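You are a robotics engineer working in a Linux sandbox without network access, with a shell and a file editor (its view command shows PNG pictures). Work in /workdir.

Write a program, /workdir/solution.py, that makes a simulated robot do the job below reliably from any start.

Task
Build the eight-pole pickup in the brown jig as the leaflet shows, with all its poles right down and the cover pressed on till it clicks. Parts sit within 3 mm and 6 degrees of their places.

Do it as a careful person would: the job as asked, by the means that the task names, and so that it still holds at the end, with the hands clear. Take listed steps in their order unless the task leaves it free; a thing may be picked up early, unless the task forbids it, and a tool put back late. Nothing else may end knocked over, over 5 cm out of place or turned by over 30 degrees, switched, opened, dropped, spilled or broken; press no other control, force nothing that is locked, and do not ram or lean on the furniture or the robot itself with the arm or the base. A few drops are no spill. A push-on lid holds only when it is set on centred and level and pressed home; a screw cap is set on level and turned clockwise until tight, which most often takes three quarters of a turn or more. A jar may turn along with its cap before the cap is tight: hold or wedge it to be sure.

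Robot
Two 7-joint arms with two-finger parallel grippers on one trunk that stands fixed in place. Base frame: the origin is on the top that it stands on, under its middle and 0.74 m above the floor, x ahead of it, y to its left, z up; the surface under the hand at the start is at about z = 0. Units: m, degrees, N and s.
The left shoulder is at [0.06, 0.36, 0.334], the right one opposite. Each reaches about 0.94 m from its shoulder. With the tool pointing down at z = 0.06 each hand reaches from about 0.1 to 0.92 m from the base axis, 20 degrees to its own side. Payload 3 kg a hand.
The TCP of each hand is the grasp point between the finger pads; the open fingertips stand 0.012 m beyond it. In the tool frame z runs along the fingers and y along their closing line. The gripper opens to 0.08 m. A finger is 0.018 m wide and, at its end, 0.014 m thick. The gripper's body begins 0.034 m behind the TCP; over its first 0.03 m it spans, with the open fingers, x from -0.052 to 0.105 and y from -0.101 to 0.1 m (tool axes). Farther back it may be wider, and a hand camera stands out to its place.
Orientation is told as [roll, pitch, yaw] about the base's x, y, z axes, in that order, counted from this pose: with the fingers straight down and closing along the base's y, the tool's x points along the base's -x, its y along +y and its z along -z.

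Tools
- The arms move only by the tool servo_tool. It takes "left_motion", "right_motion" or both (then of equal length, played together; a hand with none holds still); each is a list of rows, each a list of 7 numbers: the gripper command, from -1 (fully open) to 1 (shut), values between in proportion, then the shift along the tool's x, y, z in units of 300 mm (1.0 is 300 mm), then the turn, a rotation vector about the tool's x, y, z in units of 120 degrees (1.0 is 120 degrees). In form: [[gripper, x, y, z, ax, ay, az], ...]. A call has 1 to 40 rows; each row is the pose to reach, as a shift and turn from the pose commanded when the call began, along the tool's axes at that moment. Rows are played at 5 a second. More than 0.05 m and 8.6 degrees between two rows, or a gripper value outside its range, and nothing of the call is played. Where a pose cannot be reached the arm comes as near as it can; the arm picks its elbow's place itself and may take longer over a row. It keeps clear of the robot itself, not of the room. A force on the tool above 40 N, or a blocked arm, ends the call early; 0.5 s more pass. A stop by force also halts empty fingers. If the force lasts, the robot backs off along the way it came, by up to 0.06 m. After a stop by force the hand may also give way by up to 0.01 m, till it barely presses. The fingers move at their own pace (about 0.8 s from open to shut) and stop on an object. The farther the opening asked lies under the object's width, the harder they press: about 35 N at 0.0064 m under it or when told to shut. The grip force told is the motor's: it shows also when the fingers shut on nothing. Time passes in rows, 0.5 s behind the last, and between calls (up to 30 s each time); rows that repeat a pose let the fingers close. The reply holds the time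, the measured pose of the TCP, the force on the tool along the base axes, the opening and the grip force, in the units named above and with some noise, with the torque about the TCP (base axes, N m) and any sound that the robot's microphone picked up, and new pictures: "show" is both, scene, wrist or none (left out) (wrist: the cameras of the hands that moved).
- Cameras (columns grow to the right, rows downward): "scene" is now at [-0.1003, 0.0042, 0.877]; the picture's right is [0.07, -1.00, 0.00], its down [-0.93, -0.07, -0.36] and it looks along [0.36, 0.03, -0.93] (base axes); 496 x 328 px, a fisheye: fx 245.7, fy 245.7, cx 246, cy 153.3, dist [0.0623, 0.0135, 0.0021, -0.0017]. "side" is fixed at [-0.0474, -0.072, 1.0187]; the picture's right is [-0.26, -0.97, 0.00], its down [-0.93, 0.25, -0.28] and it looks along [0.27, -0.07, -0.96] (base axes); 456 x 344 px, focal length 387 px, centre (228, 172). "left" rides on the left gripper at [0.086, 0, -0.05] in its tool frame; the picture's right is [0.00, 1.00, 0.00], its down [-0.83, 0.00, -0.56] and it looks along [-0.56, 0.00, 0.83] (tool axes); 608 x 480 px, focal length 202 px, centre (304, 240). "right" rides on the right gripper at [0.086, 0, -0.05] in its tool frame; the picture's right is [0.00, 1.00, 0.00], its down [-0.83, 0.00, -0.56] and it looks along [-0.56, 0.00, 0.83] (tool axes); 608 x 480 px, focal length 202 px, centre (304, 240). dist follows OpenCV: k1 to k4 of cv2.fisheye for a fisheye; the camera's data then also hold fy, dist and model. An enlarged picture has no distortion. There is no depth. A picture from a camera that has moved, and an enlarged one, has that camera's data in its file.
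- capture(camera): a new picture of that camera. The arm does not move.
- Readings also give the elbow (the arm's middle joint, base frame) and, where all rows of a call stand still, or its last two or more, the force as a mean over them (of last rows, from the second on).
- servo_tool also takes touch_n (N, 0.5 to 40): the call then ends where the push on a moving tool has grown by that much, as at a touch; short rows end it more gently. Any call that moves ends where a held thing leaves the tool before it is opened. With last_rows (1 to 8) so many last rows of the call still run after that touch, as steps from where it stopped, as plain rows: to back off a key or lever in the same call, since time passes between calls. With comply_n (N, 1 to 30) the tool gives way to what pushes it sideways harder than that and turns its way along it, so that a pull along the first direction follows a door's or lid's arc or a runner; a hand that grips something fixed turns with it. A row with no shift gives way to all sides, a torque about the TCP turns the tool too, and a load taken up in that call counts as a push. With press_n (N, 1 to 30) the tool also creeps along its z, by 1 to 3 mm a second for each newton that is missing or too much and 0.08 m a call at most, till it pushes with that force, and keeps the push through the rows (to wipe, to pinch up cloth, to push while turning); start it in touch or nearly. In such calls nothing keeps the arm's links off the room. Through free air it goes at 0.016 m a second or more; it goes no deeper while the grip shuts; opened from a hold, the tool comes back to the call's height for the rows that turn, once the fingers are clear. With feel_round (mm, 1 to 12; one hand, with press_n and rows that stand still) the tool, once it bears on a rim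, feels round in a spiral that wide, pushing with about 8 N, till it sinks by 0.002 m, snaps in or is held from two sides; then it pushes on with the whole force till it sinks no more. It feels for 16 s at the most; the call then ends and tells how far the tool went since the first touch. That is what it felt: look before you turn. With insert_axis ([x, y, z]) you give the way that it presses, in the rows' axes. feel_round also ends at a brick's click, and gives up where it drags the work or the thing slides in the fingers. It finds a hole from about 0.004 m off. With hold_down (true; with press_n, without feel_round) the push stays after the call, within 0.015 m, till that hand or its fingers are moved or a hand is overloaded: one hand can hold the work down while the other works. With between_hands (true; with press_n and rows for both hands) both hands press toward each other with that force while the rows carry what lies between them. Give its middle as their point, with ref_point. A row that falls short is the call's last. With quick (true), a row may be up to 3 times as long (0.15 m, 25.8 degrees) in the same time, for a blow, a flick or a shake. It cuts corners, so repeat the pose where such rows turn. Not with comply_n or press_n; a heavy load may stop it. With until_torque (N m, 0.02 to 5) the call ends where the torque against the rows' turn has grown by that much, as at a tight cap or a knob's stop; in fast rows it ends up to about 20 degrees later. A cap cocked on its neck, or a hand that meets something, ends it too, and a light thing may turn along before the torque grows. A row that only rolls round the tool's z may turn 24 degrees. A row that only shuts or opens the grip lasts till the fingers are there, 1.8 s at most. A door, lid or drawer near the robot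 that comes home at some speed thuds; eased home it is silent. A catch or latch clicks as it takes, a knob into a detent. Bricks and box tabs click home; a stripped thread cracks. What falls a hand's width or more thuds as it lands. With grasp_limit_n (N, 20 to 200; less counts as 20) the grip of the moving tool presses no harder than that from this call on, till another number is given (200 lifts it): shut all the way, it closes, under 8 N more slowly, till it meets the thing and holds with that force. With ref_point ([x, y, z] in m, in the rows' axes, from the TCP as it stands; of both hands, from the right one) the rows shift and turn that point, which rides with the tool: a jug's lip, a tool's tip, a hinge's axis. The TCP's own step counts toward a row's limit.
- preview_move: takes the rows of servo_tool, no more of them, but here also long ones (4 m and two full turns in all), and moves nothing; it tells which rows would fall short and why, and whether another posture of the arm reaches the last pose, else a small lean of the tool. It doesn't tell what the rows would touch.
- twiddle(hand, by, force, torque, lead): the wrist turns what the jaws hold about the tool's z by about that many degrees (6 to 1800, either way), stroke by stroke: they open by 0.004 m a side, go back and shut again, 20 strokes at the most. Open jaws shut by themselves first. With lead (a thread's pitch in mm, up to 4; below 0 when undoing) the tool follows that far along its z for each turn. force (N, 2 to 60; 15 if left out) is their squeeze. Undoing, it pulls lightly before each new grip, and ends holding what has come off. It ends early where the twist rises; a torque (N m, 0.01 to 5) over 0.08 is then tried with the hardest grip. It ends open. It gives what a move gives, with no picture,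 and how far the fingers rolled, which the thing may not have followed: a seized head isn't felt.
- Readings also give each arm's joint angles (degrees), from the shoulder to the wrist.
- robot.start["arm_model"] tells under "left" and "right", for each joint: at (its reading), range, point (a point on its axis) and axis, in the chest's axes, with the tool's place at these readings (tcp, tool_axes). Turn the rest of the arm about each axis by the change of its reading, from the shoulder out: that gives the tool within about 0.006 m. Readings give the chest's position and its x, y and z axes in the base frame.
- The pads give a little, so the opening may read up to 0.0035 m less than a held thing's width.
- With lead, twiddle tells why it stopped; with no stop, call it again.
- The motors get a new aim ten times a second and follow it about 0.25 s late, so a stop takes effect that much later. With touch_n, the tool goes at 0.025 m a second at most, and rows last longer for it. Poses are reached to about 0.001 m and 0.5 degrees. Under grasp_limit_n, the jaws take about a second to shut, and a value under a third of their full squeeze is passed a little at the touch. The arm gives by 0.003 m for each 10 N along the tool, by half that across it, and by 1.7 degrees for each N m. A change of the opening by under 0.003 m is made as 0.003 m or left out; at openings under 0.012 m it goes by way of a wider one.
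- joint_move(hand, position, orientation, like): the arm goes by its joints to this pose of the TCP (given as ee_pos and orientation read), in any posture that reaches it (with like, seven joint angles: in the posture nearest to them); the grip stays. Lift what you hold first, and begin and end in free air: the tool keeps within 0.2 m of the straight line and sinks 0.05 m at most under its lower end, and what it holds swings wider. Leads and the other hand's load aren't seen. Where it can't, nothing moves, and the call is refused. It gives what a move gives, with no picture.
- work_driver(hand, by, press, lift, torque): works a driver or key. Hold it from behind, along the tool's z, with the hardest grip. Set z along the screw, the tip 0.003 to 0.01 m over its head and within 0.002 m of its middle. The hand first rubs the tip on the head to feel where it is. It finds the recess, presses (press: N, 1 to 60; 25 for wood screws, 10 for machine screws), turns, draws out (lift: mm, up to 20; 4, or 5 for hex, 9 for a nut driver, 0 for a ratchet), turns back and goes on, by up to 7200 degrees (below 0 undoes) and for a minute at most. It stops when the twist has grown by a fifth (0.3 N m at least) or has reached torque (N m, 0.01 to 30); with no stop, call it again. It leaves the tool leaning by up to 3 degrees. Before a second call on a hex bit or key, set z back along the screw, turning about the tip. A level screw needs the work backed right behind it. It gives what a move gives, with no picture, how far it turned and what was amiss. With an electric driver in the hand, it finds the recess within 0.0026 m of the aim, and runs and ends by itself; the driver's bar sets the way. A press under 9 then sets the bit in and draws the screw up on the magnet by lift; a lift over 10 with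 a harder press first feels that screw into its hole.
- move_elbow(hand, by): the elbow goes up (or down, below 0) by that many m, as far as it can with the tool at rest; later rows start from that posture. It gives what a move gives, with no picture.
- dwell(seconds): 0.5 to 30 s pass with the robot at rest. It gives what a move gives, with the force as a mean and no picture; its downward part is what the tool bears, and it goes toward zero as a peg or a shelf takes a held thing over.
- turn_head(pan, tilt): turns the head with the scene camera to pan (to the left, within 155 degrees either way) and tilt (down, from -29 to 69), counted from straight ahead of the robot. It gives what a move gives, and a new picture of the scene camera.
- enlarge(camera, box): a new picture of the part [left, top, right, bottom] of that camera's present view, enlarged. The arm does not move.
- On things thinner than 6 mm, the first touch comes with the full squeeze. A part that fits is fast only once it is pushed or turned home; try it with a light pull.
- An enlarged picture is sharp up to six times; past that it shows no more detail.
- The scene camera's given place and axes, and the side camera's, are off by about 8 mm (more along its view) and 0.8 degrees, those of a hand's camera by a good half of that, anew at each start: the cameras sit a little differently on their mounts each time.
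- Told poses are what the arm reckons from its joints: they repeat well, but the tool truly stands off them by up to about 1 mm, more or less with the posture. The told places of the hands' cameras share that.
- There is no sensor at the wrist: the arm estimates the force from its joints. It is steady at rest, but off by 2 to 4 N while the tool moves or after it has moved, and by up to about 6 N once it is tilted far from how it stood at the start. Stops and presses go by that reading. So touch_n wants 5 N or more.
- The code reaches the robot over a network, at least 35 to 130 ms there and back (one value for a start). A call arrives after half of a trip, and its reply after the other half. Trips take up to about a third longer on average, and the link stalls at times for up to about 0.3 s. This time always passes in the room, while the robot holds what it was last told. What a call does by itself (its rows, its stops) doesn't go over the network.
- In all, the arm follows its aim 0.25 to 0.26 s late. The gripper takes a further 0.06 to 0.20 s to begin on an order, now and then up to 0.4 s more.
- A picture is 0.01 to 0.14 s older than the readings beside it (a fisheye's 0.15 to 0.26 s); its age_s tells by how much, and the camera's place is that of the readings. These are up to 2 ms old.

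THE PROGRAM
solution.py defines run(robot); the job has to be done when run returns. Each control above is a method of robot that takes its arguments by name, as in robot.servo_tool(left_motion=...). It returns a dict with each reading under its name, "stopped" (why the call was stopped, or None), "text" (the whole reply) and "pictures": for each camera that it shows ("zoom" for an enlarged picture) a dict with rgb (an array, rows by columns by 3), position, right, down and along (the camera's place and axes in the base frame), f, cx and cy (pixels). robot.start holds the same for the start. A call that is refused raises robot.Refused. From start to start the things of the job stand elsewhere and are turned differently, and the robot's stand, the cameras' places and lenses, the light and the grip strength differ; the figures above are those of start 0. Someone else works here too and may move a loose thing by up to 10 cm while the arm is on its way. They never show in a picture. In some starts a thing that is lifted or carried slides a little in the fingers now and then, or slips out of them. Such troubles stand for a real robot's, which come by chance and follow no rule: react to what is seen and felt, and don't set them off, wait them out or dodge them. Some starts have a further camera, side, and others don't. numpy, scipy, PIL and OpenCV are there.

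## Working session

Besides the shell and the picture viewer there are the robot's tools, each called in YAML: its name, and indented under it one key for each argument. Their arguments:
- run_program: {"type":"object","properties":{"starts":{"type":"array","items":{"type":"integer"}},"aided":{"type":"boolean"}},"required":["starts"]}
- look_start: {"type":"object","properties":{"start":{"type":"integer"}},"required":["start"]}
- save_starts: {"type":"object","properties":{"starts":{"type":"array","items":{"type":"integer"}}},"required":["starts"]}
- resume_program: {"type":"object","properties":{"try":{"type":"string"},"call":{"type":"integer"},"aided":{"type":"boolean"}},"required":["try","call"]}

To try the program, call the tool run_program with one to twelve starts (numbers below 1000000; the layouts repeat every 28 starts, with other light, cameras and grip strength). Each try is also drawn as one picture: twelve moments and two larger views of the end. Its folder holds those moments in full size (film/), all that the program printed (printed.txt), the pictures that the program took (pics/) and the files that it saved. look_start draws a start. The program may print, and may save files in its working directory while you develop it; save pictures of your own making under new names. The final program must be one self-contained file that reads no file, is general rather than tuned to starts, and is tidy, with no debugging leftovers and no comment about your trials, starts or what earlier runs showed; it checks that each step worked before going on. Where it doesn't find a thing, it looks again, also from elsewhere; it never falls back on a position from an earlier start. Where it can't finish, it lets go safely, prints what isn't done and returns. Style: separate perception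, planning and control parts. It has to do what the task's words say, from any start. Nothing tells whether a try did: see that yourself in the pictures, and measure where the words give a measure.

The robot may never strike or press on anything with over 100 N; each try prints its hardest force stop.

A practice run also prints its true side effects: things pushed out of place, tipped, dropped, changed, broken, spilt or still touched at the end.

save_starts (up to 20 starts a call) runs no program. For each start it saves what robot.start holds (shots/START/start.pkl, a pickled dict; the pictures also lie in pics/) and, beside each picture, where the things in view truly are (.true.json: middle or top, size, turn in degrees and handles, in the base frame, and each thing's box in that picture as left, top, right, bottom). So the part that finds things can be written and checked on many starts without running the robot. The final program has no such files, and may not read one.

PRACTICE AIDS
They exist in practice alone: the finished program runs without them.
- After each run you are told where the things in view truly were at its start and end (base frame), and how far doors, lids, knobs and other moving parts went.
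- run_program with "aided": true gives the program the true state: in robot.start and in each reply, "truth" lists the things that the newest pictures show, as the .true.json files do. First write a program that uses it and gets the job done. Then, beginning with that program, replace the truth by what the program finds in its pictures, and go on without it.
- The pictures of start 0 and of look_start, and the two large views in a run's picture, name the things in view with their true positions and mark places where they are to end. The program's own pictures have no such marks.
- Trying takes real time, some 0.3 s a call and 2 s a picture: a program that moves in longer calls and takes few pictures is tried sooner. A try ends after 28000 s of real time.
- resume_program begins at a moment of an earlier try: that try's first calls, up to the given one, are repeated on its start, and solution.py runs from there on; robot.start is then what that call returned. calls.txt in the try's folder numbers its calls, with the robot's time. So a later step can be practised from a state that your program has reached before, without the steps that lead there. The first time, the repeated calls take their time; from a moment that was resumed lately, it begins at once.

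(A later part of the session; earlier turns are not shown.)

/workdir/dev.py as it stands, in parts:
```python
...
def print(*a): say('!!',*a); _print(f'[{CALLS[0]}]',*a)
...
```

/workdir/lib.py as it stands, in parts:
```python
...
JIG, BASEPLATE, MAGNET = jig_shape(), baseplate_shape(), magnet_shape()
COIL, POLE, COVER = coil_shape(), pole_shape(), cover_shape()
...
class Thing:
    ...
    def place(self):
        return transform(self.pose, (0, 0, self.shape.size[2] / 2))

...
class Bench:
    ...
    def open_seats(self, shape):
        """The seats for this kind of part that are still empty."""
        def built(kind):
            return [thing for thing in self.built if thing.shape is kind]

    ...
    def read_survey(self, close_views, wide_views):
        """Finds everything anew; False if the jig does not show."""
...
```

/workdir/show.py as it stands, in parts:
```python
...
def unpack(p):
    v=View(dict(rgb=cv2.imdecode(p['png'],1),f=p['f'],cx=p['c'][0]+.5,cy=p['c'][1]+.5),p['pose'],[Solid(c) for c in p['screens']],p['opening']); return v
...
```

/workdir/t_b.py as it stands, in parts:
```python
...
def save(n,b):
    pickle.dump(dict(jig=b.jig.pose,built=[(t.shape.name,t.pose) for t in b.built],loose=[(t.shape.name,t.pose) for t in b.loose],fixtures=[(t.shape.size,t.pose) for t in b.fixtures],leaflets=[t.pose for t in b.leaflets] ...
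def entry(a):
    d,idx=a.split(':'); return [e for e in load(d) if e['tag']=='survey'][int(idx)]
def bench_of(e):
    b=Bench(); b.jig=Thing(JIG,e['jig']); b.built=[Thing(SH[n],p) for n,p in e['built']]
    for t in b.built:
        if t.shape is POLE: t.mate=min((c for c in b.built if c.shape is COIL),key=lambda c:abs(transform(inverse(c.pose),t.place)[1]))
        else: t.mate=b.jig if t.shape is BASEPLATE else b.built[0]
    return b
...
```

```bash
cd /workdir; cat src/80_task.py
```

```text
# =============================================================================
# The task
# =============================================================================

LOOKOUTS = {"right": ((380, -560, HIGH_UP, 0, 26), (300, -380, HIGH_UP, 0, 18)),
            "left": ((370, -220, HIGH_UP, 0, 26), (250, -40, HIGH_UP, 0, 12))}
LOOKOUT_SHIFTS = ((0, 0, 0, 0, 0), (-40, 55, 0, 0, 0), (-30, -30, 0, 0, 0))
NARROW_SURVEY = [(x, y, 0) for x in (35, 495) for y in (-700, 60)], (3, 2)
BROAD_SURVEY = [(x, y, 0) for x in (-70, 530) for y in (-780, 140)], (4, 3)
COVER_TWISTS = (0.0, 1.1, -1.1, 2.2, -2.2)
MOST_SETBACKS, MOST_MOVES = 30, 200


class Job:
    """Puts the parts in one by one, in the leaflet's order."""

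    def __init__(self, robot):
        self.robot, self.bench = robot, Bench()
        self.arms = {hand: Arm(robot, hand) for hand in HANDS}
        self.planner = Planner(self.bench, self.arms)
        self.pilot = Pilot(self.arms, self.planner.reach, self.bench)
        self.grip, self.surveys, self.misfit = None, 0, False

    def build(self):
        """Works till all is done or nothing more helps."""
        must_look, setbacks, moves = True, 0, 0
        while self.bench.left_to_do() and setbacks < MOST_SETBACKS and moves < MOST_MOVES:
            shape, moves = self.bench.left_to_do()[0], moves + 1
            try:
                if must_look or not any(thing.shape is shape for thing in self.bench.loose):
                    self.survey()
                must_look = False
                self.advance(shape)
            except (Setback, self.robot.Refused) as setback:
                print(f"Setback: {setback}.")
                must_look, setbacks = must_look or type(setback) is not Setback, setbacks + 1

    def survey(self):
        """Looks over the bench with both hands; when it is repeated, more broadly and from other places."""
        shift = LOOKOUT_SHIFTS[self.surveys % len(LOOKOUT_SHIFTS)]
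        extent = BROAD_SURVEY if self.surveys else NARROW_SURVEY
        close, wide, self.surveys = [], [], self.surveys + 1
        for hand, stations in LOOKOUTS.items():
            arm = self.pilot.engage(hand)
            self.pilot.rise(arm)
            for station in stations:
                if self.pilot.hop(arm, tool_pose(*np.add(station, shift))) and (arm.calibrated or arm.calibrate()):
                    wide.append(arm.overview())
                    close.append(arm.mosaic(*extent))
        if not close or not self.bench.read_survey(close, wide):
            raise Lost("the jig does not show")

    def advance(self, shape):
        """Makes one move towards getting a part of this kind into its seat."""
        for seat, thing in itertools.product(self.bench.open_seats(shape), self.bench.loose):
            if seat.holds(thing) and not self.misfit:
                self.bench.loose.remove(thing)
                return self.confirm(seat, nearest_likeness(shape, seat.pose, thing.pose))
        move = self.planner.next_move(shape)
        if move is None:
            self.planner.forget_refusals()
            self.bench.doubted, self.misfit = [], False
            raise Lost(f"no {shape.name} is found where it can be taken")
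        arm = self.pilot.engage(move.hand)
        self.planner.hand = move.hand
        if all(self.pilot.can_reach(arm, stance.tool, stance.posture) for stance in (move.start, move.end)):
            self.approach(arm, move)
            return self.drag(arm, move) if move.drags else self.transfer(arm, move)
        return None

    def transfer(self, arm, move):
        """Takes a part and sets it into its seat, or down elsewhere."""
        try:
            self.take(arm, move)
            self.carry(arm, move)
            if not move.seat:
                return self.set_down(arm, move)
            pose = self.insert(arm, move)
        except (Setback, self.robot.Refused):
            self.empty_hand(arm, move)
            raise
        return self.confirm(move.seat, pose, arm)

    # ------------------------------------------------------------------------- looking closely

    def look_at(self, arm, thing, shift=4.0, turn=3.0, focus=None, view=None, hidden_by=()):
        """Finds a thing again near its last place; False if it is in view and not there."""
        view = view or arm.look_at(bounds_of(thing, shift + 3))
        screens = [*self.bench.screens(thing), *hidden_by]
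        looks = Thing(self.bench.looks_of(thing), thing.pose)
        if share_seen(looks, view, screens) < 0.15:
            return True
        fit = sighting(looks, view, screens, shift, turn, focus)
        found = fit.support > (0.2 if thing is self.bench.jig else 0.3)
        if found:
            self.bench.move(thing, fit.pose)
        return found

    def look_at_seat(self, arm, seat, part):
        """Finds the jig and then what the part goes onto; gives the close view of both."""
        mouth = seat.pose[:3, 3] + HANDLING[seat.shape].mouth * UP
        if not self.look_at(arm, self.bench.jig, focus=mouth, hidden_by=[part.hull]):
            raise Lost("the jig is not where it was")
        view = arm.look_at(np.vstack([bounds_of(part), bounds_of(Thing(seat.shape, seat.pose), 10.0)]))
        mouth = seat.pose[:3, 3] + HANDLING[seat.shape].mouth * UP
        if seat.mate is not self.bench.jig:
            self.look_at(arm, seat.mate, 2.0, 1.5, mouth, view, [part.hull])
        return view

    # ------------------------------------------------------------------------- taking and setting down

    def approach(self, arm, move):
        """Hovers over the part and fits the grasp to what shows from there."""
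        thing, start = move.thing, move.start
        self.planner.tried.append(start.tool)
        arm.asked_opening = start.opening
        self.pilot.travel(arm, start.tool, start.posture)
        thing.pose = planned = start.tool @ inverse(move.hold)
        for other in [thing, *self.bench.near_hand(start.tool, start.opening, thing)]:
            if not self.look_at(arm, other, 7.0 if other.has_fallen else 4.0):
                self.bench.doubted.append(other)
                raise Lost(f"the {other.shape.name} is not where it was")
        start.tool = nearest_likeness(thing.shape, thing.pose, planned) @ move.hold
        if (gap_between(planned @ move.hold, start.tool)[1] > 12
                or Room(self.bench, [thing]).spare(start.tool, start.opening, rise=25.0) < -0.6):
            raise Setback(f"the {thing.shape.name} has to be taken in another way")

    def take(self, arm, move):
        thing, tool = move.thing, move.start.tool
        arm.align(hovering(tool, thing.hull.high[2] + 4), 0.7)
        blocked, width = arm.lower(tool, 8.0) > 1.5, width_in(thing.shape, move.hold)
        if blocked or not min(thing.shape.size[1], width) - 3.5 < arm.grasp() < width + 1.5:
            self.bench.doubted.append(thing)
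            raise Lost(f"the fingers do not get hold of the {thing.shape.name}")
        self.bench.loose.remove(thing)
        centred = arm.pose @ inverse(move.hold)
        thing.pose = raised(centred, (tool @ inverse(move.hold))[2, 3] - centred[2, 3])
        self.grip, self.misfit = Grip(thing, arm.pose), False
        for each in self.arms.values():
            each.heard_click = False
        if move.seat:
            self.grip.measure(arm.pose, arm.look_at(bounds_of(thing)), self.bench.screens(thing))

    def carry(self, arm, move):
        self.pilot.lift(arm, self.grip.load)
        self.pilot.travel(arm, move.end.tool, move.end.posture, self.grip.load)
        self.grip.thing.pose = arm.pose @ self.grip.pose

    def set_down(self, arm, move):
        """Lowers the part till it touches the bench, lets go and checks how it has come to rest."""
        thing = self.grip.thing
        arm.lower(raised(move.end.tool, 4.0))
        arm.lower(raised(move.end.tool, -5.0), stride=1.5)
        self.let_go(arm, max(move.end.opening, arm.opening + 5))
        thing.pose = move.goal
        self.bench.loose.append(thing)
        if not self.look_at(arm, thing, 9.0, 6.0):
            raise Lost(f"the {thing.shape.name} has not stayed where it was set down")

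    def let_go(self, arm, opening):
        released = [Thing(self.grip.thing.shape, arm.pose @ self.grip.pose)] if self.grip else []
        self.grip = None
        arm.set_opening(opening)
        self.pilot.lift(arm, over=released)

    def empty_hand(self, arm, move):
        """After a setback: a part that is still held is set down on the open bench."""
        for place in itertools.islice(self.planner.places_for(move, self.grip), 4) if self.grip else ():
            if arm.grasp() < 4:
                break
            try:
                self.carry(arm, place)
                return self.set_down(arm, place)
            except Setback:
                if not self.grip:
                    raise
        self.release(arm)

    def release(self, arm):
        """Lets go of whatever is still held as low as it can, and backs off upwards.

        Shut fingers open only a little, as they might else wedge in a part that lies under them.
        """
        if self.grip and arm.opening > 4:
            with contextlib.suppress(Lost):
                arm.lower(raised(arm.aim, -lowest_point(arm.aim, self.grip.load)))
        self.let_go(arm, arm.asked_opening or arm.opening + 5)
        arm.follow([raised(arm.aim, 25)])

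    def drag(self, arm, move):
        """Draws a part along the bench under the fingertips."""
        thing, goal = move.thing, move.goal
        arm.lower(raised(move.start.tool, -3.0))
        arm.press(8.0, [raised(move.end.tool, arm.aim[2, 3] - move.end.tool[2, 3])])
        self.pilot.lift(arm)
        distance, angle = gap_between(thing.pose, goal)
        start = thing.pose
        for share in (0.8, 0.25):
            thing.pose = blend(start, goal, share)
            if self.look_at(arm, thing, 5 + 0.3 * distance, 5 + 0.3 * angle):
                return
        raise Lost(f"the {thing.shape.name} has not followed the fingers")

    # ------------------------------------------------------------------------- building

    def insert(self, arm, move):
        """Sets the held part into its seat and lets go; gives the pose that it should have."""
        seat, grip, handling = move.seat, self.grip, HANDLING[move.seat.shape]
        thing, turn = grip.thing, motion(rz=yaw_of(inverse(seat.pose) @ move.goal))
        for twist in COVER_TWISTS if thing.shape is COVER else (0, 0, 0):
            view = self.look_at_seat(arm, seat, thing)
            if not grip.follow_slide(arm.pose, view, self.bench.screens(thing)):
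                raise Setback(f"the {thing.shape.name} does not show in the fingers")
            tool = seat.pose @ turn @ motion(rz=twist) @ inverse(grip.pose)
            lift, opening = lowest_release(Room(self.bench), thing.shape, tool)
            if lift is None:
                raise Setback(f"the {thing.shape.name} is held so that it cannot be set in")
            arm.align(raised(tool, handling.mouth + 2.5), 0.3, thing.shape.size[0] / 2)
            entered = self.enter(arm, thing.shape, tool, lift)
            if entered and thing.shape is COVER:
                self.press_home(arm)
            if self.has_clicked() if thing.shape is COVER else entered:
                break
            self.pilot.lift(arm, grip.load)
            thing.pose = arm.pose @ grip.pose
        else:
            raise Setback(f"the {thing.shape.name} does not go in")
        self.let_go(arm, opening)
        return seat.pose @ turn

    def confirm(self, seat, pose, arm=None):
        """Counts a part as built once it is seen right down, or the cover once it has clicked; else works it in."""
        thing, turn = Thing(seat.shape, pose, mate=seat.mate), inverse(seat.pose) @ pose
        self.misfit = True
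        arm = arm or self.hover_over(seat)[0]
        for attempt in range(4):
            thing.pose = seat.pose @ turn
            if self.has_clicked() if thing.shape is COVER else self.sits(arm, seat, thing):
                self.misfit = False
                return self.bench.built.append(thing)
            if attempt < 3:
                arm = self.settle(seat, yaw_of(inverse(seat.pose @ turn) @ thing.pose), 2.0 + attempt)
        raise Lost(f"the {thing.shape.name} does not sit right")

    def hover_over(self, seat):
        """Goes to where the fingertips can be put on the part in this seat; gives the arm and that stance."""
        presses = self.planner.presses(Thing(seat.shape, seat.pose), Room(self.bench))
        if not presses:
            raise Lost(f"the {seat.shape.name} cannot be reached in its seat")
        _, self.planner.hand, _, stance = presses[0]
        arm = self.pilot.engage(self.planner.hand)
        arm.asked_opening = seat.shape.size[1] + 15
        self.pilot.travel(arm, stance.tool, stance.posture, over=[Thing(seat.shape, raised(seat.pose, 10))])
        return arm, stance

    def settle(self, seat, skew, radius):
        """Presses on a part that lies high, turns it straight and works it round in a small circle."""
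        arm, stance = self.hover_over(seat)
        arm.set_opening(stance.opening)
        arm.lower(raised(stance.tool, -2.0))
        straight = seat.pose @ motion(rz=-skew) @ inverse(seat.pose) @ arm.aim
        circle = [shifted(straight, (*point, 0)) for point in radius * ring(1.0, pieces=12)]
        arm.press(6.0, [straight, straight, *circle, circle[0], straight])
        if seat.shape is COVER:
            self.press_home(arm)
        self.pilot.lift(arm, over=[Thing(seat.shape, raised(seat.pose, 4))])
        arm.set_opening(seat.shape.size[1] + 15)
        return arm

    def enter(self, arm, shape, tool, lift):
        """Lowers the part into its seat, feeling round for it if it comes down on the rim."""
        low_enough = lift + min(2.8 if shape is COVER else 1.5, (HANDLING[shape].mouth - lift) / 2 + 0.4)
        arm.lower(raised(tool, lift if shape is POLE else lift - 4))
        if arm.pose[2, 3] - tool[2, 3] > low_enough:
            arm.press(10.0, feel_round=3)
        return arm.pose[2, 3] - tool[2, 3] <= low_enough

    def press_home(self, arm):
        """Presses harder and harder until the click is heard."""
        for force in (16.0, 16.0, 23.0, 23.0, 30.0, 30.0):
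            arm.press_straight(force)
            if self.has_clicked():
                return
        arm.follow([raised(arm.aim, -2.0)], stride=1, rest=3)

    def has_clicked(self):
        return any(arm.heard_click for arm in self.arms.values())

    def sits(self, arm, seat, thing):
        turn = inverse(seat.pose) @ thing.pose
        view = self.look_at_seat(arm, seat, thing)
        thing.pose = seat.pose @ turn
        thing.pose, right_down = seated_pose(thing, view, self.bench.screens(thing))
        return right_down

    def finish(self):
        """Takes the hands clear and tells what is left undone."""
        left = self.bench.left_to_do()
        print("Not put in: " + ", ".join(shape.name for shape in left) if left else "The pickup is built.")
        if self.grip:
            self.release(self.arms[self.planner.hand])
        for arm in self.arms.values():
            with contextlib.suppress(Setback, self.robot.Refused):
                self.pilot.rise(arm)


def run(robot):
    job = Job(robot)
    try:
        job.build()
    finally:
        job.finish()
```

```bash
cd /workdir; cat t_pl2.py | head -80; cat t_b.py; cat mk.sh; cat py; ls runs/034_start180 | head; sed -n 1,5p runs/034_start180/calls.txt; wc -l runs/034_start180/calls.txt; ls runs/034_start180/pics | head -20
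```

```text
import pickle,sys,time
from lib import *
np.set_printoptions(suppress=True,precision=0,linewidth=200)
SH={s.name:s for s,_ in PARTS}
def bench(n):
    d=pickle.load(open(f'benches/{n}.pkl','rb')); b=Bench()
    b.jig=Thing(JIG,d['jig']); b.loose=[Thing(SH[n],p) for n,p in d['loose']]; b.built=[Thing(SH[n],p) for n,p in d['built']]
    for t in b.built:
        if t.shape is POLE: t.mate=min((c for c in b.built if c.shape is COIL),key=lambda c:abs(transform(inverse(c.pose),t.place)[1]))
        else: t.mate=b.jig if t.shape is BASEPLATE else b.built[0]
    b.fixtures=[Thing([s for s in (RACK,*BOXES) if (s.size==z).all()][0],p) for z,p in d['fixtures']]
    b.leaflets=[Thing(LEAFLET,p) for p in d['leaflets']]; b.guitar=[Solid(c) for c in d['guitar']]
    return b
class FakeArm:
    def __init__(s,st,h): s.linkage=Linkage(st,h); s.pose=tool_pose(300,-100 if h=='left' else -500,330); s.joints=s.linkage.postures(s.pose)[0]
def planner(n):
    st=pickle.load(open(f'shots/{int(n.rstrip("abcdefg"))%28}/start.pkl','rb')); b=bench(n); A={h:FakeArm(st,h) for h in HANDS}; P=Planner(b,A)
    for h,a in A.items(): a.joints=P.reach[h].best(a.pose)[1]
    return b,P
def show(m):
    if not m: return 'NONE'
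    s,e=station_of(m.start.tool),station_of(m.end.tool)
    return f"{m.hand[0].upper()}{m.cost:.0f} w{width_in(m.thing.shape,m.hold):.0f}+{m.start.opening-width_in(m.thing.shape,m.hold):.0f} p{s[4]:.0f}r{s[5]:.0f}>p{e[4]:.0f}{'L' if Thing(m.thing.shape,m.goal).lies else ''}"
if __name__=='__main__':
  for n in sys.argv[1:]:
    b,P=planner(n); out=[]
    for th in [t for t in b.loose if t.has_fallen and (t.shape is not POLE or n[-1]!='b')]:
        keep=b.loose; b.loose=[t for t in keep if t is th or not t.has_fallen]; t0=time.time(); m=P.set_aside(th); b.loose=keep
        out.append(f"{th.shape.name[:3]}{th.place.round().astype(int).tolist()}t{tilt_of(th.pose):.0f} {show(m)} {time.time()-t0:.0f}s")
    print(n,' | '.join(out),flush=True)
# t_b.py runs/DIR:idx name  -> benches/name.pkl + crop picture round a point
import sys,time,off
from show import *
def save(n,b):
    pickle.dump(dict(jig=b.jig.pose,built=[(t.shape.name,t.pose) for t in b.built],loose=[(t.shape.name,t.pose) for t in b.loose],fixtures=[(t.shape.size,t.pose) for t in b.fixtures],leaflets=[t.pose for t in b.leaflets],guitar=[s.corners for s in b.guitar]),open(f'benches/{n}.pkl','wb'))
def entry(a):
    d,idx=a.split(':'); return [e for e in load(d) if e['tag']=='survey'][int(idx)]
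def bench_of(e):
    b=Bench(); b.jig=Thing(JIG,e['jig']); b.built=[Thing(SH[n],p) for n,p in e['built']]
    for t in b.built:
        if t.shape is POLE: t.mate=min((c for c in b.built if c.shape is COIL),key=lambda c:abs(transform(inverse(c.pose),t.place)[1]))
        else: t.mate=b.jig if t.shape is BASEPLATE else b.built[0]
    return b
def crops(V,things,p,half=130,k=2):
    ims=[]
    for v in V:
        u=v.project(np.array(p,float)); 
        if not v.holds(u,20): continue
        im=cv2.warpAffine(v.rgb[:,:,::-1],np.array([[k,0,k*(half-u[0])],[0,k,k*(half-u[1])]],float),(2*k*half,2*k*half),flags=cv2.INTER_CUBIC)
        for t in things:
            for q in Outline(v,FALLEN_POLE if t.lies else t.shape,t.pose).pixels[::2]: cv2.circle(im,tuple(((q-u+half)*k*16).astype(int).tolist()),12,(0,255,0),-1,cv2.LINE_AA,4)
        ims.append(im)
    return ims
if __name__=='__main__':
    ims=[]
    for a in sys.argv[1:]:
        a,n,xy=a.split('='); e=entry(a); b=bench_of(e); C=[unpack(p) for p in e['close']]; b.read_survey(C,[unpack(p) for p in e['wide']]); save(n,b)
        F=[t for t in b.loose if t.has_fallen]
        print(n,[(t.shape.name,t.place.round().tolist(),round(tilt_of(t.pose)),round(t.support,2)) for t in F],'missing',[s.name for s,_ in PARTS if b.missing(s)])
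        ims+=crops(C,F,[*map(float,xy.split(',')),12],110)[-3:]
    cv2.imwrite('v/a.png',off.tile(ims,3))
#!/bin/bash
# lib.py = all sections; solution.py = lib + optional extra file
cd /workdir; cat src/[0-9]*.py > lib.py
if [ -n "$1" ]; then cat lib.py "$@" > solution.py; fi
#!/bin/bash
cd /workdir; PYTHONPATH=/workdir:$PYTHONPATH OMP_NUM_THREADS=1 exec python "$@"
calls.txt
film
film.png
pics
printed.txt
solution.py
1 1.2 s servo_tool
2 2.1 s servo_tool
3 4.3 s joint_move
4 5.4 s joint_move
5 6.7 s joint_move
1705 runs/034_start180/calls.txt
000_left.json
000_left.png
000_right.json
000_right.png
000_scene.json
000_scene.png
000_side.json
000_side.png
008_zoom.json
008_zoom.png
011_zoom.json
011_zoom.png
012_right.json
012_right.png
013_zoom.json
013_zoom.png
014_zoom.json
014_zoom.png
015_zoom.json
015_zoom.png
```

```bash
cd /workdir; cat src/70_control.py; cat dev.py
```

```text
# =============================================================================
# Control
# =============================================================================

GIVE_ACROSS = 0.15  # mm for each N


class Setback(Exception):
    """A step has not worked, and the job has to be planned anew."""


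class Lost(Setback):
    """A thing is not where it was thought to be, and has to be looked for."""


class Arm:
    """One arm with its gripper and its camera."""

    def __init__(self, robot, hand):
        self.robot, self.hand = robot, hand
        self.linkage = Linkage(robot.start, hand)
        self.reply = robot.start
        self.aim, self.landings = self.pose, 10
        self.asked_opening, self.held_width = WIDE_OPEN, 0.0
        self.mount, self.calibrated = CAMERA_MOUNT, False
        self.heard_click = False

    # ------------------------------------------------------------------------- readings

    def reading(self, name):
        return np.array(self.reply[f"{self.hand}_{name}"], float)

    @property
    def pose(self):
        rotation = Rotation.from_euler("xyz", self.reading("orientation"), degrees=True).as_matrix()
        return frame(rotation @ POINTING_DOWN, 1000 * self.reading("ee_pos"))

    @property
    def opening(self):
        return 1000 * float(self.reading("grip_width"))

    @property
    def joints(self):
        return self.reading("joint angles")

    @property
    def force(self):
        return self.reading("contact_force")

    # ------------------------------------------------------------------------- moving

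    def rows(self, poses):
        grip = float(np.clip(1 - 2 * self.asked_opening / WIDE_OPEN, -1, 1))
        return [[grip, *map(float, motion_of(inverse(self.aim) @ pose) / np.repeat((300, 120), 3))] for pose in poses]

    def steps(self, path, stride, turn=7.5):
        poses = []
        for start, end in zip([self.aim, *path], path):
            distance, angle = gap_between(start, end)
            count = int(max(distance / stride, angle / turn)) + 1
            poses += [blend(start, end, (k + 1) / count) for k in range(count)]
        return poses

    def shortfall(self, path):
        """What the robot says stands in the way of this path, or None."""
        reply = self.robot.preview_move(**{f"{self.hand}_motion": self.rows(self.steps(path, 150, 40))})
        return reply.get(f"{self.hand} hand would fall short")

    def follow(self, path, stride=40.0, rest=1, **options):
        """Plays the path and tells whether the tool got to its end."""
        poses = self.steps(path, stride)
        poses += poses[-1:] * rest
        for first in range(0, len(poses), 40):
            batch = poses[first:first + 40]
            distance, angle = gap_between(self.aim, batch[-1])
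            self.reply = self.robot.servo_tool(**{f"{self.hand}_motion": self.rows(batch)}, **options)
            self.aim = batch[-1]
            self.heard_click |= "snap" in str(self.reply.get("heard"))
            pressed = "press_n" in options
            missed = np.any(np.array(gap_between(self.aim, self.pose)) > (6, 4)) and not pressed
            if self.reply["stopped"] or missed or pressed:
                self.aim, self.landings = self.pose, 0
            elif distance + angle > 2 and self.force[2] < 5:
                self.landings += 1
                self.aim = blend(self.aim, self.pose, max(1 / self.landings, 0.1))
            self.check_hold()
            if self.reply["stopped"] or missed:
                return False
        return True

    def check_hold(self):
        if self.opening < self.held_width - 3:
            self.held_width = 0.0
            raise Lost("a part has slipped from the fingers")

    def set_opening(self, opening):
        self.asked_opening, self.held_width = opening, 0.0
        self.follow([self.aim], rest=5)

    def grasp(self):
        """Shuts the fingers and gives the width that they hold; every move checks it from then on."""
        self.set_opening(0.0)
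        self.held_width = self.opening
        return self.opening

    def align(self, goal, tolerance, radius=0.0):
        """Comes down onto the goal until points so far from the tool are about that near to their places."""
        for attempt in range(8):
            self.follow([raised(goal, 4), goal], stride=8)
            error = np.linalg.norm(self.pose[:2, 3] - goal[:2, 3])
            twist = radius * np.radians(motion_of(self.pose @ inverse(goal))[5])
            if np.hypot(error, twist) < tolerance * (1 + attempt / 10):
                return

    def lower(self, goal, touch=6.0, stride=4.0):
        """Goes down to the goal or to a touch that a second try confirms; gives the height that is left."""
        for _ in range(4):
            before = self.pose[2, 3]
            arrived = self.follow([goal], stride, touch_n=touch)
            if arrived or self.pose[2, 3] - goal[2, 3] < 3 or before - self.pose[2, 3] < 1.5:
                break
        return self.pose[2, 3] - goal[2, 3]

    def press(self, force, path=(), **options):
        """Presses straight down, standing still or along a path."""
        self.follow(path or [self.aim], stride=3, rest=2 if path else 8, press_n=force,
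                    insert_axis=(-self.aim[2, :3]).tolist(), **options)

    def press_straight(self, force):
        """Presses down, and makes up for the way in which the arm gives sideways under the load."""
        self.press(force, [shifted(self.aim, GIVE_ACROSS * self.force * (1, 1, 0))] * 6)

    def raise_elbow(self):
        self.reply = self.robot.move_elbow(hand=self.hand, by=0.3)
        self.aim, self.landings = self.pose, 0

    def jump(self, like, goal=None):
        """Goes by the joints to this posture, or to the goal in the posture nearest to it."""
        goal = self.linkage.skeleton(like)[1][0] if goal is None else goal
        orientation = Rotation.from_matrix(goal[:3, :3] @ POINTING_DOWN).as_euler("xyz", degrees=True)
        try:
            self.reply = self.robot.joint_move(hand=self.hand, position=(goal[:3, 3] / 1000).tolist(),
                                               orientation=orientation.tolist(), like=list(map(float, like)))
        except self.robot.Refused:
            self.reply = {**self.reply, "stopped": None}
            return False
        arrived = not self.reply["stopped"] and gap_between(goal, self.pose)[0] < 3
        self.aim, self.landings = (goal, 10) if arrived else (self.pose, 0)
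        self.check_hold()
        return arrived

    # ------------------------------------------------------------------------- looking

    def camera(self):
        """The view that the camera has now, without a picture."""
        picture = {"rgb": np.zeros((480, 608, 3), np.uint8), "f": 202.0, "cx": 304.0, "cy": 240.0}
        return self.view_of(picture)

    def view_of(self, picture):
        screens = [*(solid.placed(self.pose) for solid in hand_solids(self.opening)[:5]), *ROBOT_COLUMNS]
        return View(picture, self.pose @ self.mount, screens, round(self.opening, 1))

    def enlarged(self, middle, zoom):
        half = np.array([304.0, 240.0]) / zoom
        middle = np.clip(middle, half, (608, 480) - half)
        box = np.r_[middle - half, middle + half].clip(0, (608, 480, 608, 480))
        return self.view_of(self.robot.enlarge(camera=self.hand, box=box.tolist())["pictures"]["zoom"])

    def overview(self):
        return self.view_of(self.robot.capture(camera=self.hand)["pictures"][self.hand])

    def mosaic(self, points, most_tiles):
        """Enlarged pictures that cover these points, joined into one view."""
        pixels, tile = self.camera().project(np.asarray(points, float)), np.array([152, 120])
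        low, high = pixels.min(axis=0).clip(0), pixels.max(axis=0).clip(None, (608, 480))
        counts = np.ceil((high - low) / tile - 0.1).astype(int).clip(1, most_tiles)
        corner = np.clip((low + high - counts * tile) // 2, 0, (608, 480) - counts * tile)
        tiles = [[self.enlarged(corner + tile * (column + 0.5, row + 0.5), 4.0) for column in range(counts[0])]
                 for row in range(counts[1])]
        view = tiles[0][0]
        view.rgb = joined([[tile.rgb for tile in row] for row in tiles])
        return view

    def look_at(self, points):
        """The closest view that holds all these points."""
        pixels = (self.camera().project(np.asarray(points, float)) + 0.5).clip(0, (608, 480))
        low, high = pixels.min(axis=0), pixels.max(axis=0)
        zoom = np.clip(np.min((608, 480) / np.maximum(high - low, 1.0)), 1.0, 6.0)
        return self.enlarged((low + high) / 2, zoom)

    def calibrate(self):
        """Finds how the camera sits on the hand, from the fingers at two openings."""
        self.mount, views = CAMERA_MOUNT, []
        for opening in (24.0, WIDE_OPEN):
            self.set_opening(opening)
            bounds = Solid.box((-18, 18), (-opening / 2 - 32, opening / 2 + 32), (-34, 18)).corners
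            view = self.look_at(transform(self.pose, bounds))
            view.pose, view.screens = CAMERA_MOUNT, []
            views.append(view)
        fit = Fit(np.eye(4))
        for span in (16, 4, 2):
            fit = locate(Fingers(), fit.pose, views, (span, span, span, 0, 0, 0), (5, 5, 5, 0.6, 0.6, 0.6))
        self.mount = inverse(fit.pose) @ CAMERA_MOUNT
        self.calibrated = fit.support > 0.65
        return self.calibrated


# ---- development logging
import pickle, time, traceback, sys
np.set_printoptions(suppress=True,precision=2,linewidth=220)
LOG=[]; TXT=[]; CALLS=[0]
def say(*a): TXT.append(f'[{CALLS[0]}] '+' '.join(map(str,a)))
def desc(T): return f"({T[0,3]:.2f},{T[1,3]:.2f},{T[2,3]:.2f}) yaw {yaw_of(T):.2f} tilt {motion_of(inverse(flattened(T))@T)[3:5]}"
def wrap(obj,name,after):
    f=getattr(obj,name)
    def g(*a,**k):
        r=f(*a,**k); after(r,*a,**k); return r
    setattr(obj,name,g)
def _follow(r,a,path,stride=40,rest=1,**o):
    e=a.pose[:3,3]-path[-1][:3,3]; o.pop('insert_axis',0)
    ex={k:v for k,v in a.reply.items() if k not in ('stopped','text','clock','pictures','chest position','chest axes','head pan, tilt','truth') and not k.startswith(('left_','right_')) and 'joints allow' not in k and 'stopped' not in k}
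    say(f"   {a.hand[0]} follow t={a.reply['clock']:.0f} {station_of(a.pose).round(1)} err {e} F {a.force.round(1)} w {a.opening:.1f} {o or ''} {'' if r else 'NO'} {(a.reply['stopped'] or '')[:110]} {ex or ''}")
wrap(Arm,'follow',_follow)
wrap(Arm,'raise_elbow',lambda r,a: say('   elbow',a.joints.round()))
wrap(Arm,'jump',lambda r,a,like,g=None: say(f"   {a.hand[0]} jump t={a.reply['clock']:.0f} {station_of(a.pose).round()} {r} q {a.joints.round()} dq {np.abs(a.joints-like).max():.0f} w {a.opening:.1f} {(a.reply['stopped'] or '')[:110]}"))
wrap(Arm,'shortfall',lambda r,a,p: r and say('   SHORT',len(p),station_of(p[-1]).round(),r[:200]))
wrap(Arm,'calibrate',lambda r,a: say('cal',a.hand,r,motion_of(a.mount@inverse(CAMERA_MOUNT))))
wrap(Pilot,'travel',lambda r,p,a,g,post,*x,**k: say('   arrived q',a.joints.round(),'planned',post.round(),'clear',p.reach[a.hand].clearance(a.joints)[0].round()))
wrap(Planner,'next_move',lambda m,p,s: say('MOVE',s.name,m and (m.hand,m.thing.shape.name,'drag' if m.drags else 'seat' if m.seat else 'relay',round(float(m.cost),1),str(station_of(m.start.tool).round()),m.start.opening,str(station_of(m.end.tool).round()))))
def _survey(r,b,close,wide):
    say('SURVEY',r,r and desc(b.jig.pose),[(t.shape.name,*t.place.round().tolist(),round(t.support,2)) for t in b.loose+b.fixtures+b.leaflets])
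    LOG.append(dict(tag='survey',call=CALLS[0],close=[pack(v) for v in close],wide=[pack(v) for v in wide],jig=r and b.jig.pose,built=[(t.shape.name,t.pose) for t in b.built],loose=[(t.shape.name,t.pose) for t in b.loose]))
wrap(Bench,'read_survey',_survey)
def pack(v): return dict(png=cv2.imencode('.jpg',v.rgb,[1,97])[1],f=v.focal,c=v.centre,pose=v.pose,opening=v.opening,screens=[s.corners for s in v.screens])
_locate=locate
def locate(shape,guess,views,span,leeway=None,screens=()):
    f=_locate(shape,guess,views,span,leeway,screens); who=sys._getframe(1).f_code.co_name
    if who in ('sighting','fit','seated_fit'):
        say(f'  {who} {shape.name} sup {f.support:.2f} n {f.count} moved {motion_of(inverse(guess)@f.pose)} f {views[0].focal:.0f}')
        LOG.append(dict(tag=who,call=CALLS[0],shape=shape.name,obj=None if shape in (JIG,BASEPLATE,MAGNET,COIL,POLE,COVER,RACK,*BOXES) else (shape.points,shape.tangents),guess=guess,views=[pack(v) for v in views],span=span,leeway=leeway,screens=[s.corners for s in screens],fit=f.pose,support=f.support))
    return f
wrap(Job,'sits',lambda r,j,a,s,t: say('SITS',t.shape.name,r,'rel',motion_of(inverse(s.pose)@t.pose)[:3]))
wrap(Job,'enter',lambda r,j,a,s,tool,lift: say('ENTER',s.name,r,'lift',lift,'off',a.pose[:3,3]-tool[:3,3]))
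_print=print
def print(*a): say('!!',*a); _print(f'[{CALLS[0]}]',*a)
_run=run
MOST_SETBACKS=8
def run(robot):
    t0=time.time()
    for n in ('servo_tool','joint_move','capture','enlarge','preview_move','dwell','move_elbow'):
        wrap(robot,n,lambda r,*a,**k: (CALLS.__setitem__(0,CALLS[0]+1), r.get('heard') and say('HEARD',r['heard'])))
    try: _run(robot)
    except Exception: print(traceback.format_exc()[-900:])
    finally:
        _print('real',round(time.time()-t0),'calls',CALLS[0]); open('trace.txt','w').write('\n'.join(TXT)+'\n'); pickle.dump(LOG,open('log.pkl','wb'))
_ch=Arm.check_hold
def _check(a):
    if a.opening<a.held_width-3: say('   SLIP',a.hand,station_of(a.pose).round(),'w',round(a.opening,1),'of',round(a.held_width,1),(a.reply['stopped'] or '')[:70])
    _ch(a)
Arm.check_hold=_check
```

```bash
cd /workdir; ls benches; ./mk.sh dev.py; grep -c . solution.py
```

```text
101a.pkl
105a.pkl
14r.pkl
21r.pkl
22r.pkl
23r.pkl
25r.pkl
28a.pkl
28b.pkl
29a.pkl
29b.pkl
34a.pkl
34b.pkl
35a.pkl
35b.pkl
36a.pkl
36b.pkl
37a.pkl
37b.pkl
38a.pkl
38b.pkl
39a.pkl
39b.pkl
44a.pkl
44b.pkl
46a.pkl
46b.pkl
62a.pkl
64a.pkl
65a.pkl
2084
```

run_program:
  starts: [180]

```text
start 180: the program ran to its end; ended at 490 s after 376 calls; force stops 0; side effects: none; picture: runs/035_start180/film.png
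truly, at the start (base frame, m): brass baseplate middle [0.241, -0.094, 0.009], turned 109.0 degrees; flat ceramic magnet middle [0.233, -0.301, 0.003], turned 96.0 degrees; wound copper coil middle [0.114, -0.045, 0.006], turned 107.0 degrees; wound copper coil middle [0.457, -0.078, 0.006], turned -88.0 degrees; steel pole piece middle [0.337, -0.271, 0.012], turned -78.0 degrees; steel pole piece middle [0.308, -0.318, 0.012], turned 97.0 degrees; steel pole piece middle [0.355, -0.393, 0.012], turned -107.0 degrees; steel pole piece middle [0.418, -0.382, 0.012], turned 101.0 degrees; steel pole piece middle [0.44, -0.146, 0.012], turned 4.0 degrees; steel pole piece middle [0.307, -0.366, 0.012], turned 116.0 degrees; cream pickup cover middle [0.384, -0.078, 0.008], turned 86.0 degrees; pickup leaflet middle [0.594, -0.119, 0.133], turned -88.0 degrees; carton leaflet middle [0.504, -0.72, 0.133], turned -90.0 degrees; boxed tuner set middle [0.3, -0.575, 0.017], turned -90.0 degrees; boxed pickup middle [0.225, -0.46, 0.018], turned 0.0 degrees; boxed knob set middle [0.3, -0.7, 0.015], turned -90.0 degrees
truly, at the end (base frame, m): brass baseplate middle [0.325, -0.196, 0.023], turned 90.0 degrees; flat ceramic magnet middle [0.325, -0.195, 0.019], turned 90.0 degrees; wound copper coil middle [0.313, -0.196, 0.028], turned 90.0 degrees; wound copper coil middle [0.337, -0.196, 0.028], turned 90.0 degrees; steel pole piece middle [0.313, -0.167, 0.028], turned -76.0 degrees; steel pole piece middle [0.313, -0.225, 0.028], turned 97.0 degrees; steel pole piece middle [0.337, -0.205, 0.028], turned -107.0 degrees; steel pole piece middle [0.338, -0.187, 0.028], turned 150.0 degrees; steel pole piece middle [0.338, -0.224, 0.028], turned 102.0 degrees;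 steel pole piece middle [0.312, -0.187, 0.028], turned 6.0 degrees; steel pole piece middle [0.338, -0.167, 0.028], turned 114.0 degrees; steel pole piece middle [0.313, -0.206, 0.028], turned -20.0 degrees; cream pickup cover middle [0.325, -0.196, 0.029], turned 90.0 degrees; pickup leaflet middle [0.594, -0.119, 0.133], turned -88.0 degrees; brown shipping carton back top flap middle [0.204, -0.78, 0.011], turned to 0.0 degrees (shut 90.0, open 0.0); boxed bridge middle [0.3, -0.82, 0.014], turned -90.0 degrees
truly, parts that move: brown shipping carton front top flap turns from 90 (shut) to 0 (open) degrees: 0 at the start, 0 to 0 on the way, 0 at the end; brown shipping carton left top flap turns from 90 (shut) to 0 (open) degrees: 0 at the start, 0 to 0 on the way, 0 at the end; brown shipping carton back top flap turns from 90 (shut) to 0 (open) degrees: 0 at the start, 0 to 0 on the way, 0 at the end
[374] The pickup is built.
real 711 calls 376
```

```bash
cd /workdir; ./mk.sh; cp lib.py solution.py; grep -n "SURVEY\|MOVE\|!!" runs/035_start180/trace.txt | cut -c1-420 | head -20; cat runs/035_start180/printed.txt; diff <(cut -d' ' -f1,4 runs/035_start180/calls.txt | head -200) <(cut -d' ' -f1,4 runs/034_start180/calls.txt | head -200) | head -20
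```

```text
17:[46] SURVEY True (324.14,-195.74,0.00) yaw 89.90 tilt [0. 0.] [('cover', 383.0, -79.0, 8.0, 0.75), ('baseplate', 240.0, -95.0, 9.0, 0.75), ('coil', 456.0, -78.0, 6.0, 0.73), ('coil', 113.0, -46.0, 6.0, 0.6), ('magnet', 232.0, -302.0, 3.0, 0.71), ('pole', 417.0, -382.0, 12.0, 0.76), ('pole', 141.0, -164.0, 12.0, 0.73), ('pole', 354.0, -394.0, 12.0, 0.71), ('pole', 306.0, -367.0, 12.0, 0.7), ('pole', 216.0, -170.0, 
18:[46] MOVE baseplate ('left', 'baseplate', 'seat', 0.3, '[240. -95.  13. -71.  -0.   0.]', np.float64(57.6), '[ 324. -196.   28.  -90.   -0.    0.]')
40:[65] MOVE magnet ('left', 'magnet', 'relay', 9.4, '[ 229. -279.   18.   96.   30.    0.]', np.float64(22.8), '[ 240. -212.   18.   90.   30.    0.]')
63:[87] MOVE magnet ('left', 'magnet', 'seat', 0.4, '[ 240. -236.   15.  -90.    0.   -0.]', np.float64(22.8), '[ 325. -195.   35.  -90.   -0.    0.]')
93:[112] MOVE coil ('left', 'coil', 'seat', 2.1, '[119. -65.  20. -73.  10.   0.]', np.float64(33.5), '[ 312. -215.   49.  -90.   10.   -0.]')
120:[136] MOVE coil ('left', 'pole', 'relay', 0.3, '[ 439. -147.   27.  -30.   -0.    0.]', np.float64(20.5), '[300. -75.  27. -30.  -0.   0.]')
137:[152] MOVE coil ('left', 'coil', 'drag', 2.4, '[460. -78.  26.   2. -22.   0.]', 36.0, '[ 415. -154.   26.  -73.  -22.    0.]')
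146:[160] MOVE coil ('left', 'coil', 'seat', 1.8, '[ 435. -141.   19.   28.   -0.    0.]', np.float64(33.5), '[ 336. -216.   48.  -90.   -0.   -0.]')
173:[183] MOVE pole ('left', 'pole', 'seat', 0.2, '[ 336. -272.   27. -105.   -0.    0.]', np.float64(20.5), '[ 313. -167.   55. -105.    0.    0.]')
199:[204] MOVE pole ('left', 'pole', 'seat', 0.2, '[301. -75.  27. -90.   0.  -0.]', np.float64(20.5), '[ 314. -186.   55.  -90.    0.    0.]')
223:[223] MOVE pole ('left', 'pole', 'seat', 0.2, '[ 216. -170.   27.  -75.   -0.    0.]', np.float64(20.5), '[ 312. -206.   55.  -75.    0.    0.]')
246:[241] MOVE pole ('left', 'pole', 'seat', 0.2, '[ 307. -319.   27.  -60.   -0.    0.]', np.float64(20.5), '[ 313. -225.   55.  -59.    0.   -0.]')
272:[262] MOVE pole ('left', 'pole', 'seat', 0.5, '[ 306. -367.   27.  -60.   -0.    0.]', np.float64(20.5), '[ 337. -167.   55.  -59.    0.   -0.]')
296:[281] MOVE pole ('left', 'pole', 'seat', 0.2, '[ 141. -164.   27.  -75.   -0.    0.]', np.float64(20.5), '[ 337. -186.   55.  -60.    0.   -0.]')
321:[301] MOVE pole ('left', 'pole', 'seat', 1.0, '[ 354. -394.   28.  120.   10.    0.]', np.float64(20.5), '[ 337. -205.   56.  120.   10.    0.]')
354:[329] MOVE pole ('left', 'pole', 'seat', 1.3, '[ 417. -382.   29.  120.   20.    0.]', np.float64(20.5), '[ 337. -225.   57.  120.   20.    0.]')
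378:[348] MOVE cover ('left', 'cover', 'seat', 0.4, '[383. -79.  16. -94.  -0.   0.]', np.float64(62.4), '[ 325. -196.   37.  -90.    0.   -0.]')
408:[374] !! The pickup is built.
[374] The pickup is built.
real 711 calls 376
88,89c88,89
< 88 preview_move
< 89 preview_move
---
> 88 joint_move
> 89 joint_move
92,94c92,94
< 92 joint_move
< 93 joint_move
< 94 preview_move
---
> 92 preview_move
> 93 servo_tool
> 94 enlarge
96c96
< 96 enlarge
---
> 96 servo_tool
98c98
< 98 servo_tool
```

```bash
cd /workdir; sed -n 130,200p runs/034_start180/calls.txt | tr '\n' ';'; echo; sed -n 130,200p runs/035_start180/calls.txt | tr '\n' ';'; cat runs/034_start180/pics/013_zoom.json; ls runs/034_start180/film
```

```text
130 170.9 s joint_move;131 171.1 s capture;132 171.2 s enlarge;133 171.4 s enlarge;134 171.5 s enlarge;135 171.7 s enlarge;136 171.8 s enlarge;137 172.0 s enlarge;138 172.1 s enlarge;139 172.3 s enlarge;140 172.4 s enlarge;141 172.6 s enlarge;142 172.7 s enlarge;143 172.9 s enlarge;144 175.8 s joint_move;145 178.6 s joint_move;146 180.2 s joint_move;147 180.4 s capture;148 180.5 s enlarge;149 180.7 s enlarge;150 180.8 s enlarge;151 181.0 s enlarge;152 181.1 s enlarge;153 181.3 s enlarge;154 181.4 s enlarge;155 181.6 s enlarge;156 181.7 s enlarge;157 184.1 s joint_move;158 184.2 s capture;159 184.4 s enlarge;160 184.5 s enlarge;161 184.7 s enlarge;162 184.8 s enlarge;163 185.0 s enlarge;164 185.1 s enlarge;165 185.3 s enlarge;166 185.4 s enlarge;167 185.6 s enlarge;168 210.2 s preview_move;169 213.5 s servo_tool;170 213.6 s enlarge;171 213.8 s enlarge;172 215.4 s servo_tool;173 217.0 s servo_tool;174 219.1 s servo_tool;175 220.7 s servo_tool;176 220.9 s preview_move;177 222.5 s servo_tool;178 225.4 s servo_tool;179 226.9 s servo_tool;180 228.2 s servo_tool;181 230.2 s servo_tool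;182 231.6 s servo_tool;183 231.8 s enlarge;184 233.9 s preview_move;185 235.6 s servo_tool;186 235.7 s enlarge;187 238.3 s servo_tool;188 245.3 s servo_tool;189 246.8 s servo_tool;190 246.9 s enlarge;191 248.3 s joint_move;192 249.7 s joint_move;193 251.9 s joint_move;194 252.1 s preview_move;195 253.1 s servo_tool;196 253.2 s enlarge;197 255.1 s servo_tool;198 256.5 s servo_tool;199 258.6 s servo_tool;200 258.7 s enlarge;
130 177.4 s servo_tool;131 179.1 s servo_tool;132 180.5 s servo_tool;133 182.5 s servo_tool;134 183.8 s servo_tool;135 183.9 s enlarge;136 184.3 s enlarge;137 188.7 s preview_move;138 191.5 s servo_tool;139 191.6 s enlarge;140 191.8 s enlarge;141 193.4 s servo_tool;142 195.1 s servo_tool;143 197.3 s servo_tool;144 199.0 s servo_tool;145 199.1 s preview_move;146 200.8 s servo_tool;147 203.6 s servo_tool;148 205.6 s servo_tool;149 207.0 s servo_tool;150 209.1 s servo_tool;151 210.5 s servo_tool;152 210.7 s enlarge;153 212.5 s preview_move;154 214.5 s servo_tool;155 214.6 s enlarge;156 217.4 s servo_tool;157 218.5 s servo_tool;158 225.6 s servo_tool;159 227.0 s servo_tool;160 227.2 s enlarge;161 228.7 s joint_move;162 230.2 s joint_move;163 232.4 s joint_move;164 232.6 s preview_move;165 233.6 s servo_tool;166 233.7 s enlarge;167 235.6 s servo_tool;168 237.0 s servo_tool;169 239.0 s servo_tool;170 239.3 s enlarge;171 241.1 s servo_tool;172 241.3 s preview_move;173 245.9 s servo_tool;174 246.0 s enlarge;175 246.6 s enlarge;176 248.2 s servo_tool;177 249.4 s servo_tool;178 250.8 s servo_tool;179 252.0 s servo_tool;180 254.0 s servo_tool;181 255.3 s servo_tool;182 255.4 s enlarge;183 255.9 s enlarge;184 257.4 s preview_move;185 258.8 s servo_tool;186 259.0 s enlarge;187 259.2 s enlarge;188 260.8 s servo_tool;189 262.5 s servo_tool;190 264.7 s servo_tool;191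 264.9 s enlarge;192 266.6 s servo_tool;193 266.7 s preview_move;194 268.1 s servo_tool;195 268.3 s enlarge;196 268.7 s enlarge;197 270.1 s servo_tool;198 271.3 s servo_tool;199 272.6 s servo_tool;200 274.4 s servo_tool;{"position": [0.3238, -0.5605, 0.4135], "right": [-0.0004, 1.0, 0.004], "down": [0.9897, -0.0002, 0.1431], "along": [0.1431, 0.004, -0.9897], "f": 808.1, "cx": 608.0, "cy": 756.0, "age_s": 0.022}00_0s.png
01_65s.png
02_100s.png
03_143s.png
04_223s.png
05_330s.png
06_428s.png
07_669s.png
08_954s.png
09_1292s.png
10_1435s.png
11_1622s.png
```

```bash
cd /workdir; cat > t_180.py <<'E'
import pickle,sys,time
from t_b import *
e=entry('runs/035_start180:0'); b=bench_of(e); C=[unpack(p) for p in e['close']]; b.read_survey(C,[unpack(p) for p in e['wide']])
def take(shape,k=0):
    t=[t for t in b.loose if t.shape is shape][k]; b.loose.remove(t); s=b.open_seats(shape)[0]; b.built.append(Thing(shape,s.pose,mate=s.mate))
take(BASEPLATE); take(MAGNET); take(COIL,0)
print([(t.shape.name,t.place.round()) for t in b.loose])
save('180a',b)
print([ (s.low.round(),s.high.round()) for s in b.guitar])
E
./py t_180.py; ls shots | head -50 | tr '\n' ' '
```

```text
[('cover', array([383., -79.,   8.])), ('coil', array([113., -46.,   6.])), ('pole', array([ 417., -382.,   12.])), ('pole', array([ 141., -164.,   12.])), ('pole', array([ 354., -394.,   12.])), ('pole', array([ 306., -367.,   12.])), ('pole', array([ 216., -170.,   12.])), ('pole', array([ 439., -147.,   12.])), ('pole', array([ 336., -272.,   12.])), ('pole', array([ 307., -319.,   12.]))]
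[(array([192., 256.,   0.]), array([218., 390.,  45.])), (array([214.,  54.,   0.]), array([250., 398.,  45.])), (array([246.,  52.,   0.]), array([282., 398.,  45.])), (array([278.,  70.,   0.]), array([314., 398.,  45.])), (array([310.,  98.,   0.]), array([346., 398.,  45.])), (array([342.,  98.,   0.]), array([378., 398.,  45.])), (array([374.,  40.,   0.]), array([410., 398.,  45.])), (array([406.,  10.,   0.]), array([442., 382.,  45.])), (array([438.,  10.,   0.]), array([474., 380.,  45.])), (array([470.,  50.,   0.]), array([496., 380.,  45.])), (array([192., 152.,   0.]), array([496., 398.,  72.]))]
0 1 10 11 12 13 14 15 16 17 18 19 2 20 21 22 23 24 25 26 27 28 29 3 30 31 32 33 34 35 36 37 38 39 4 5 6 7 8 9 
```

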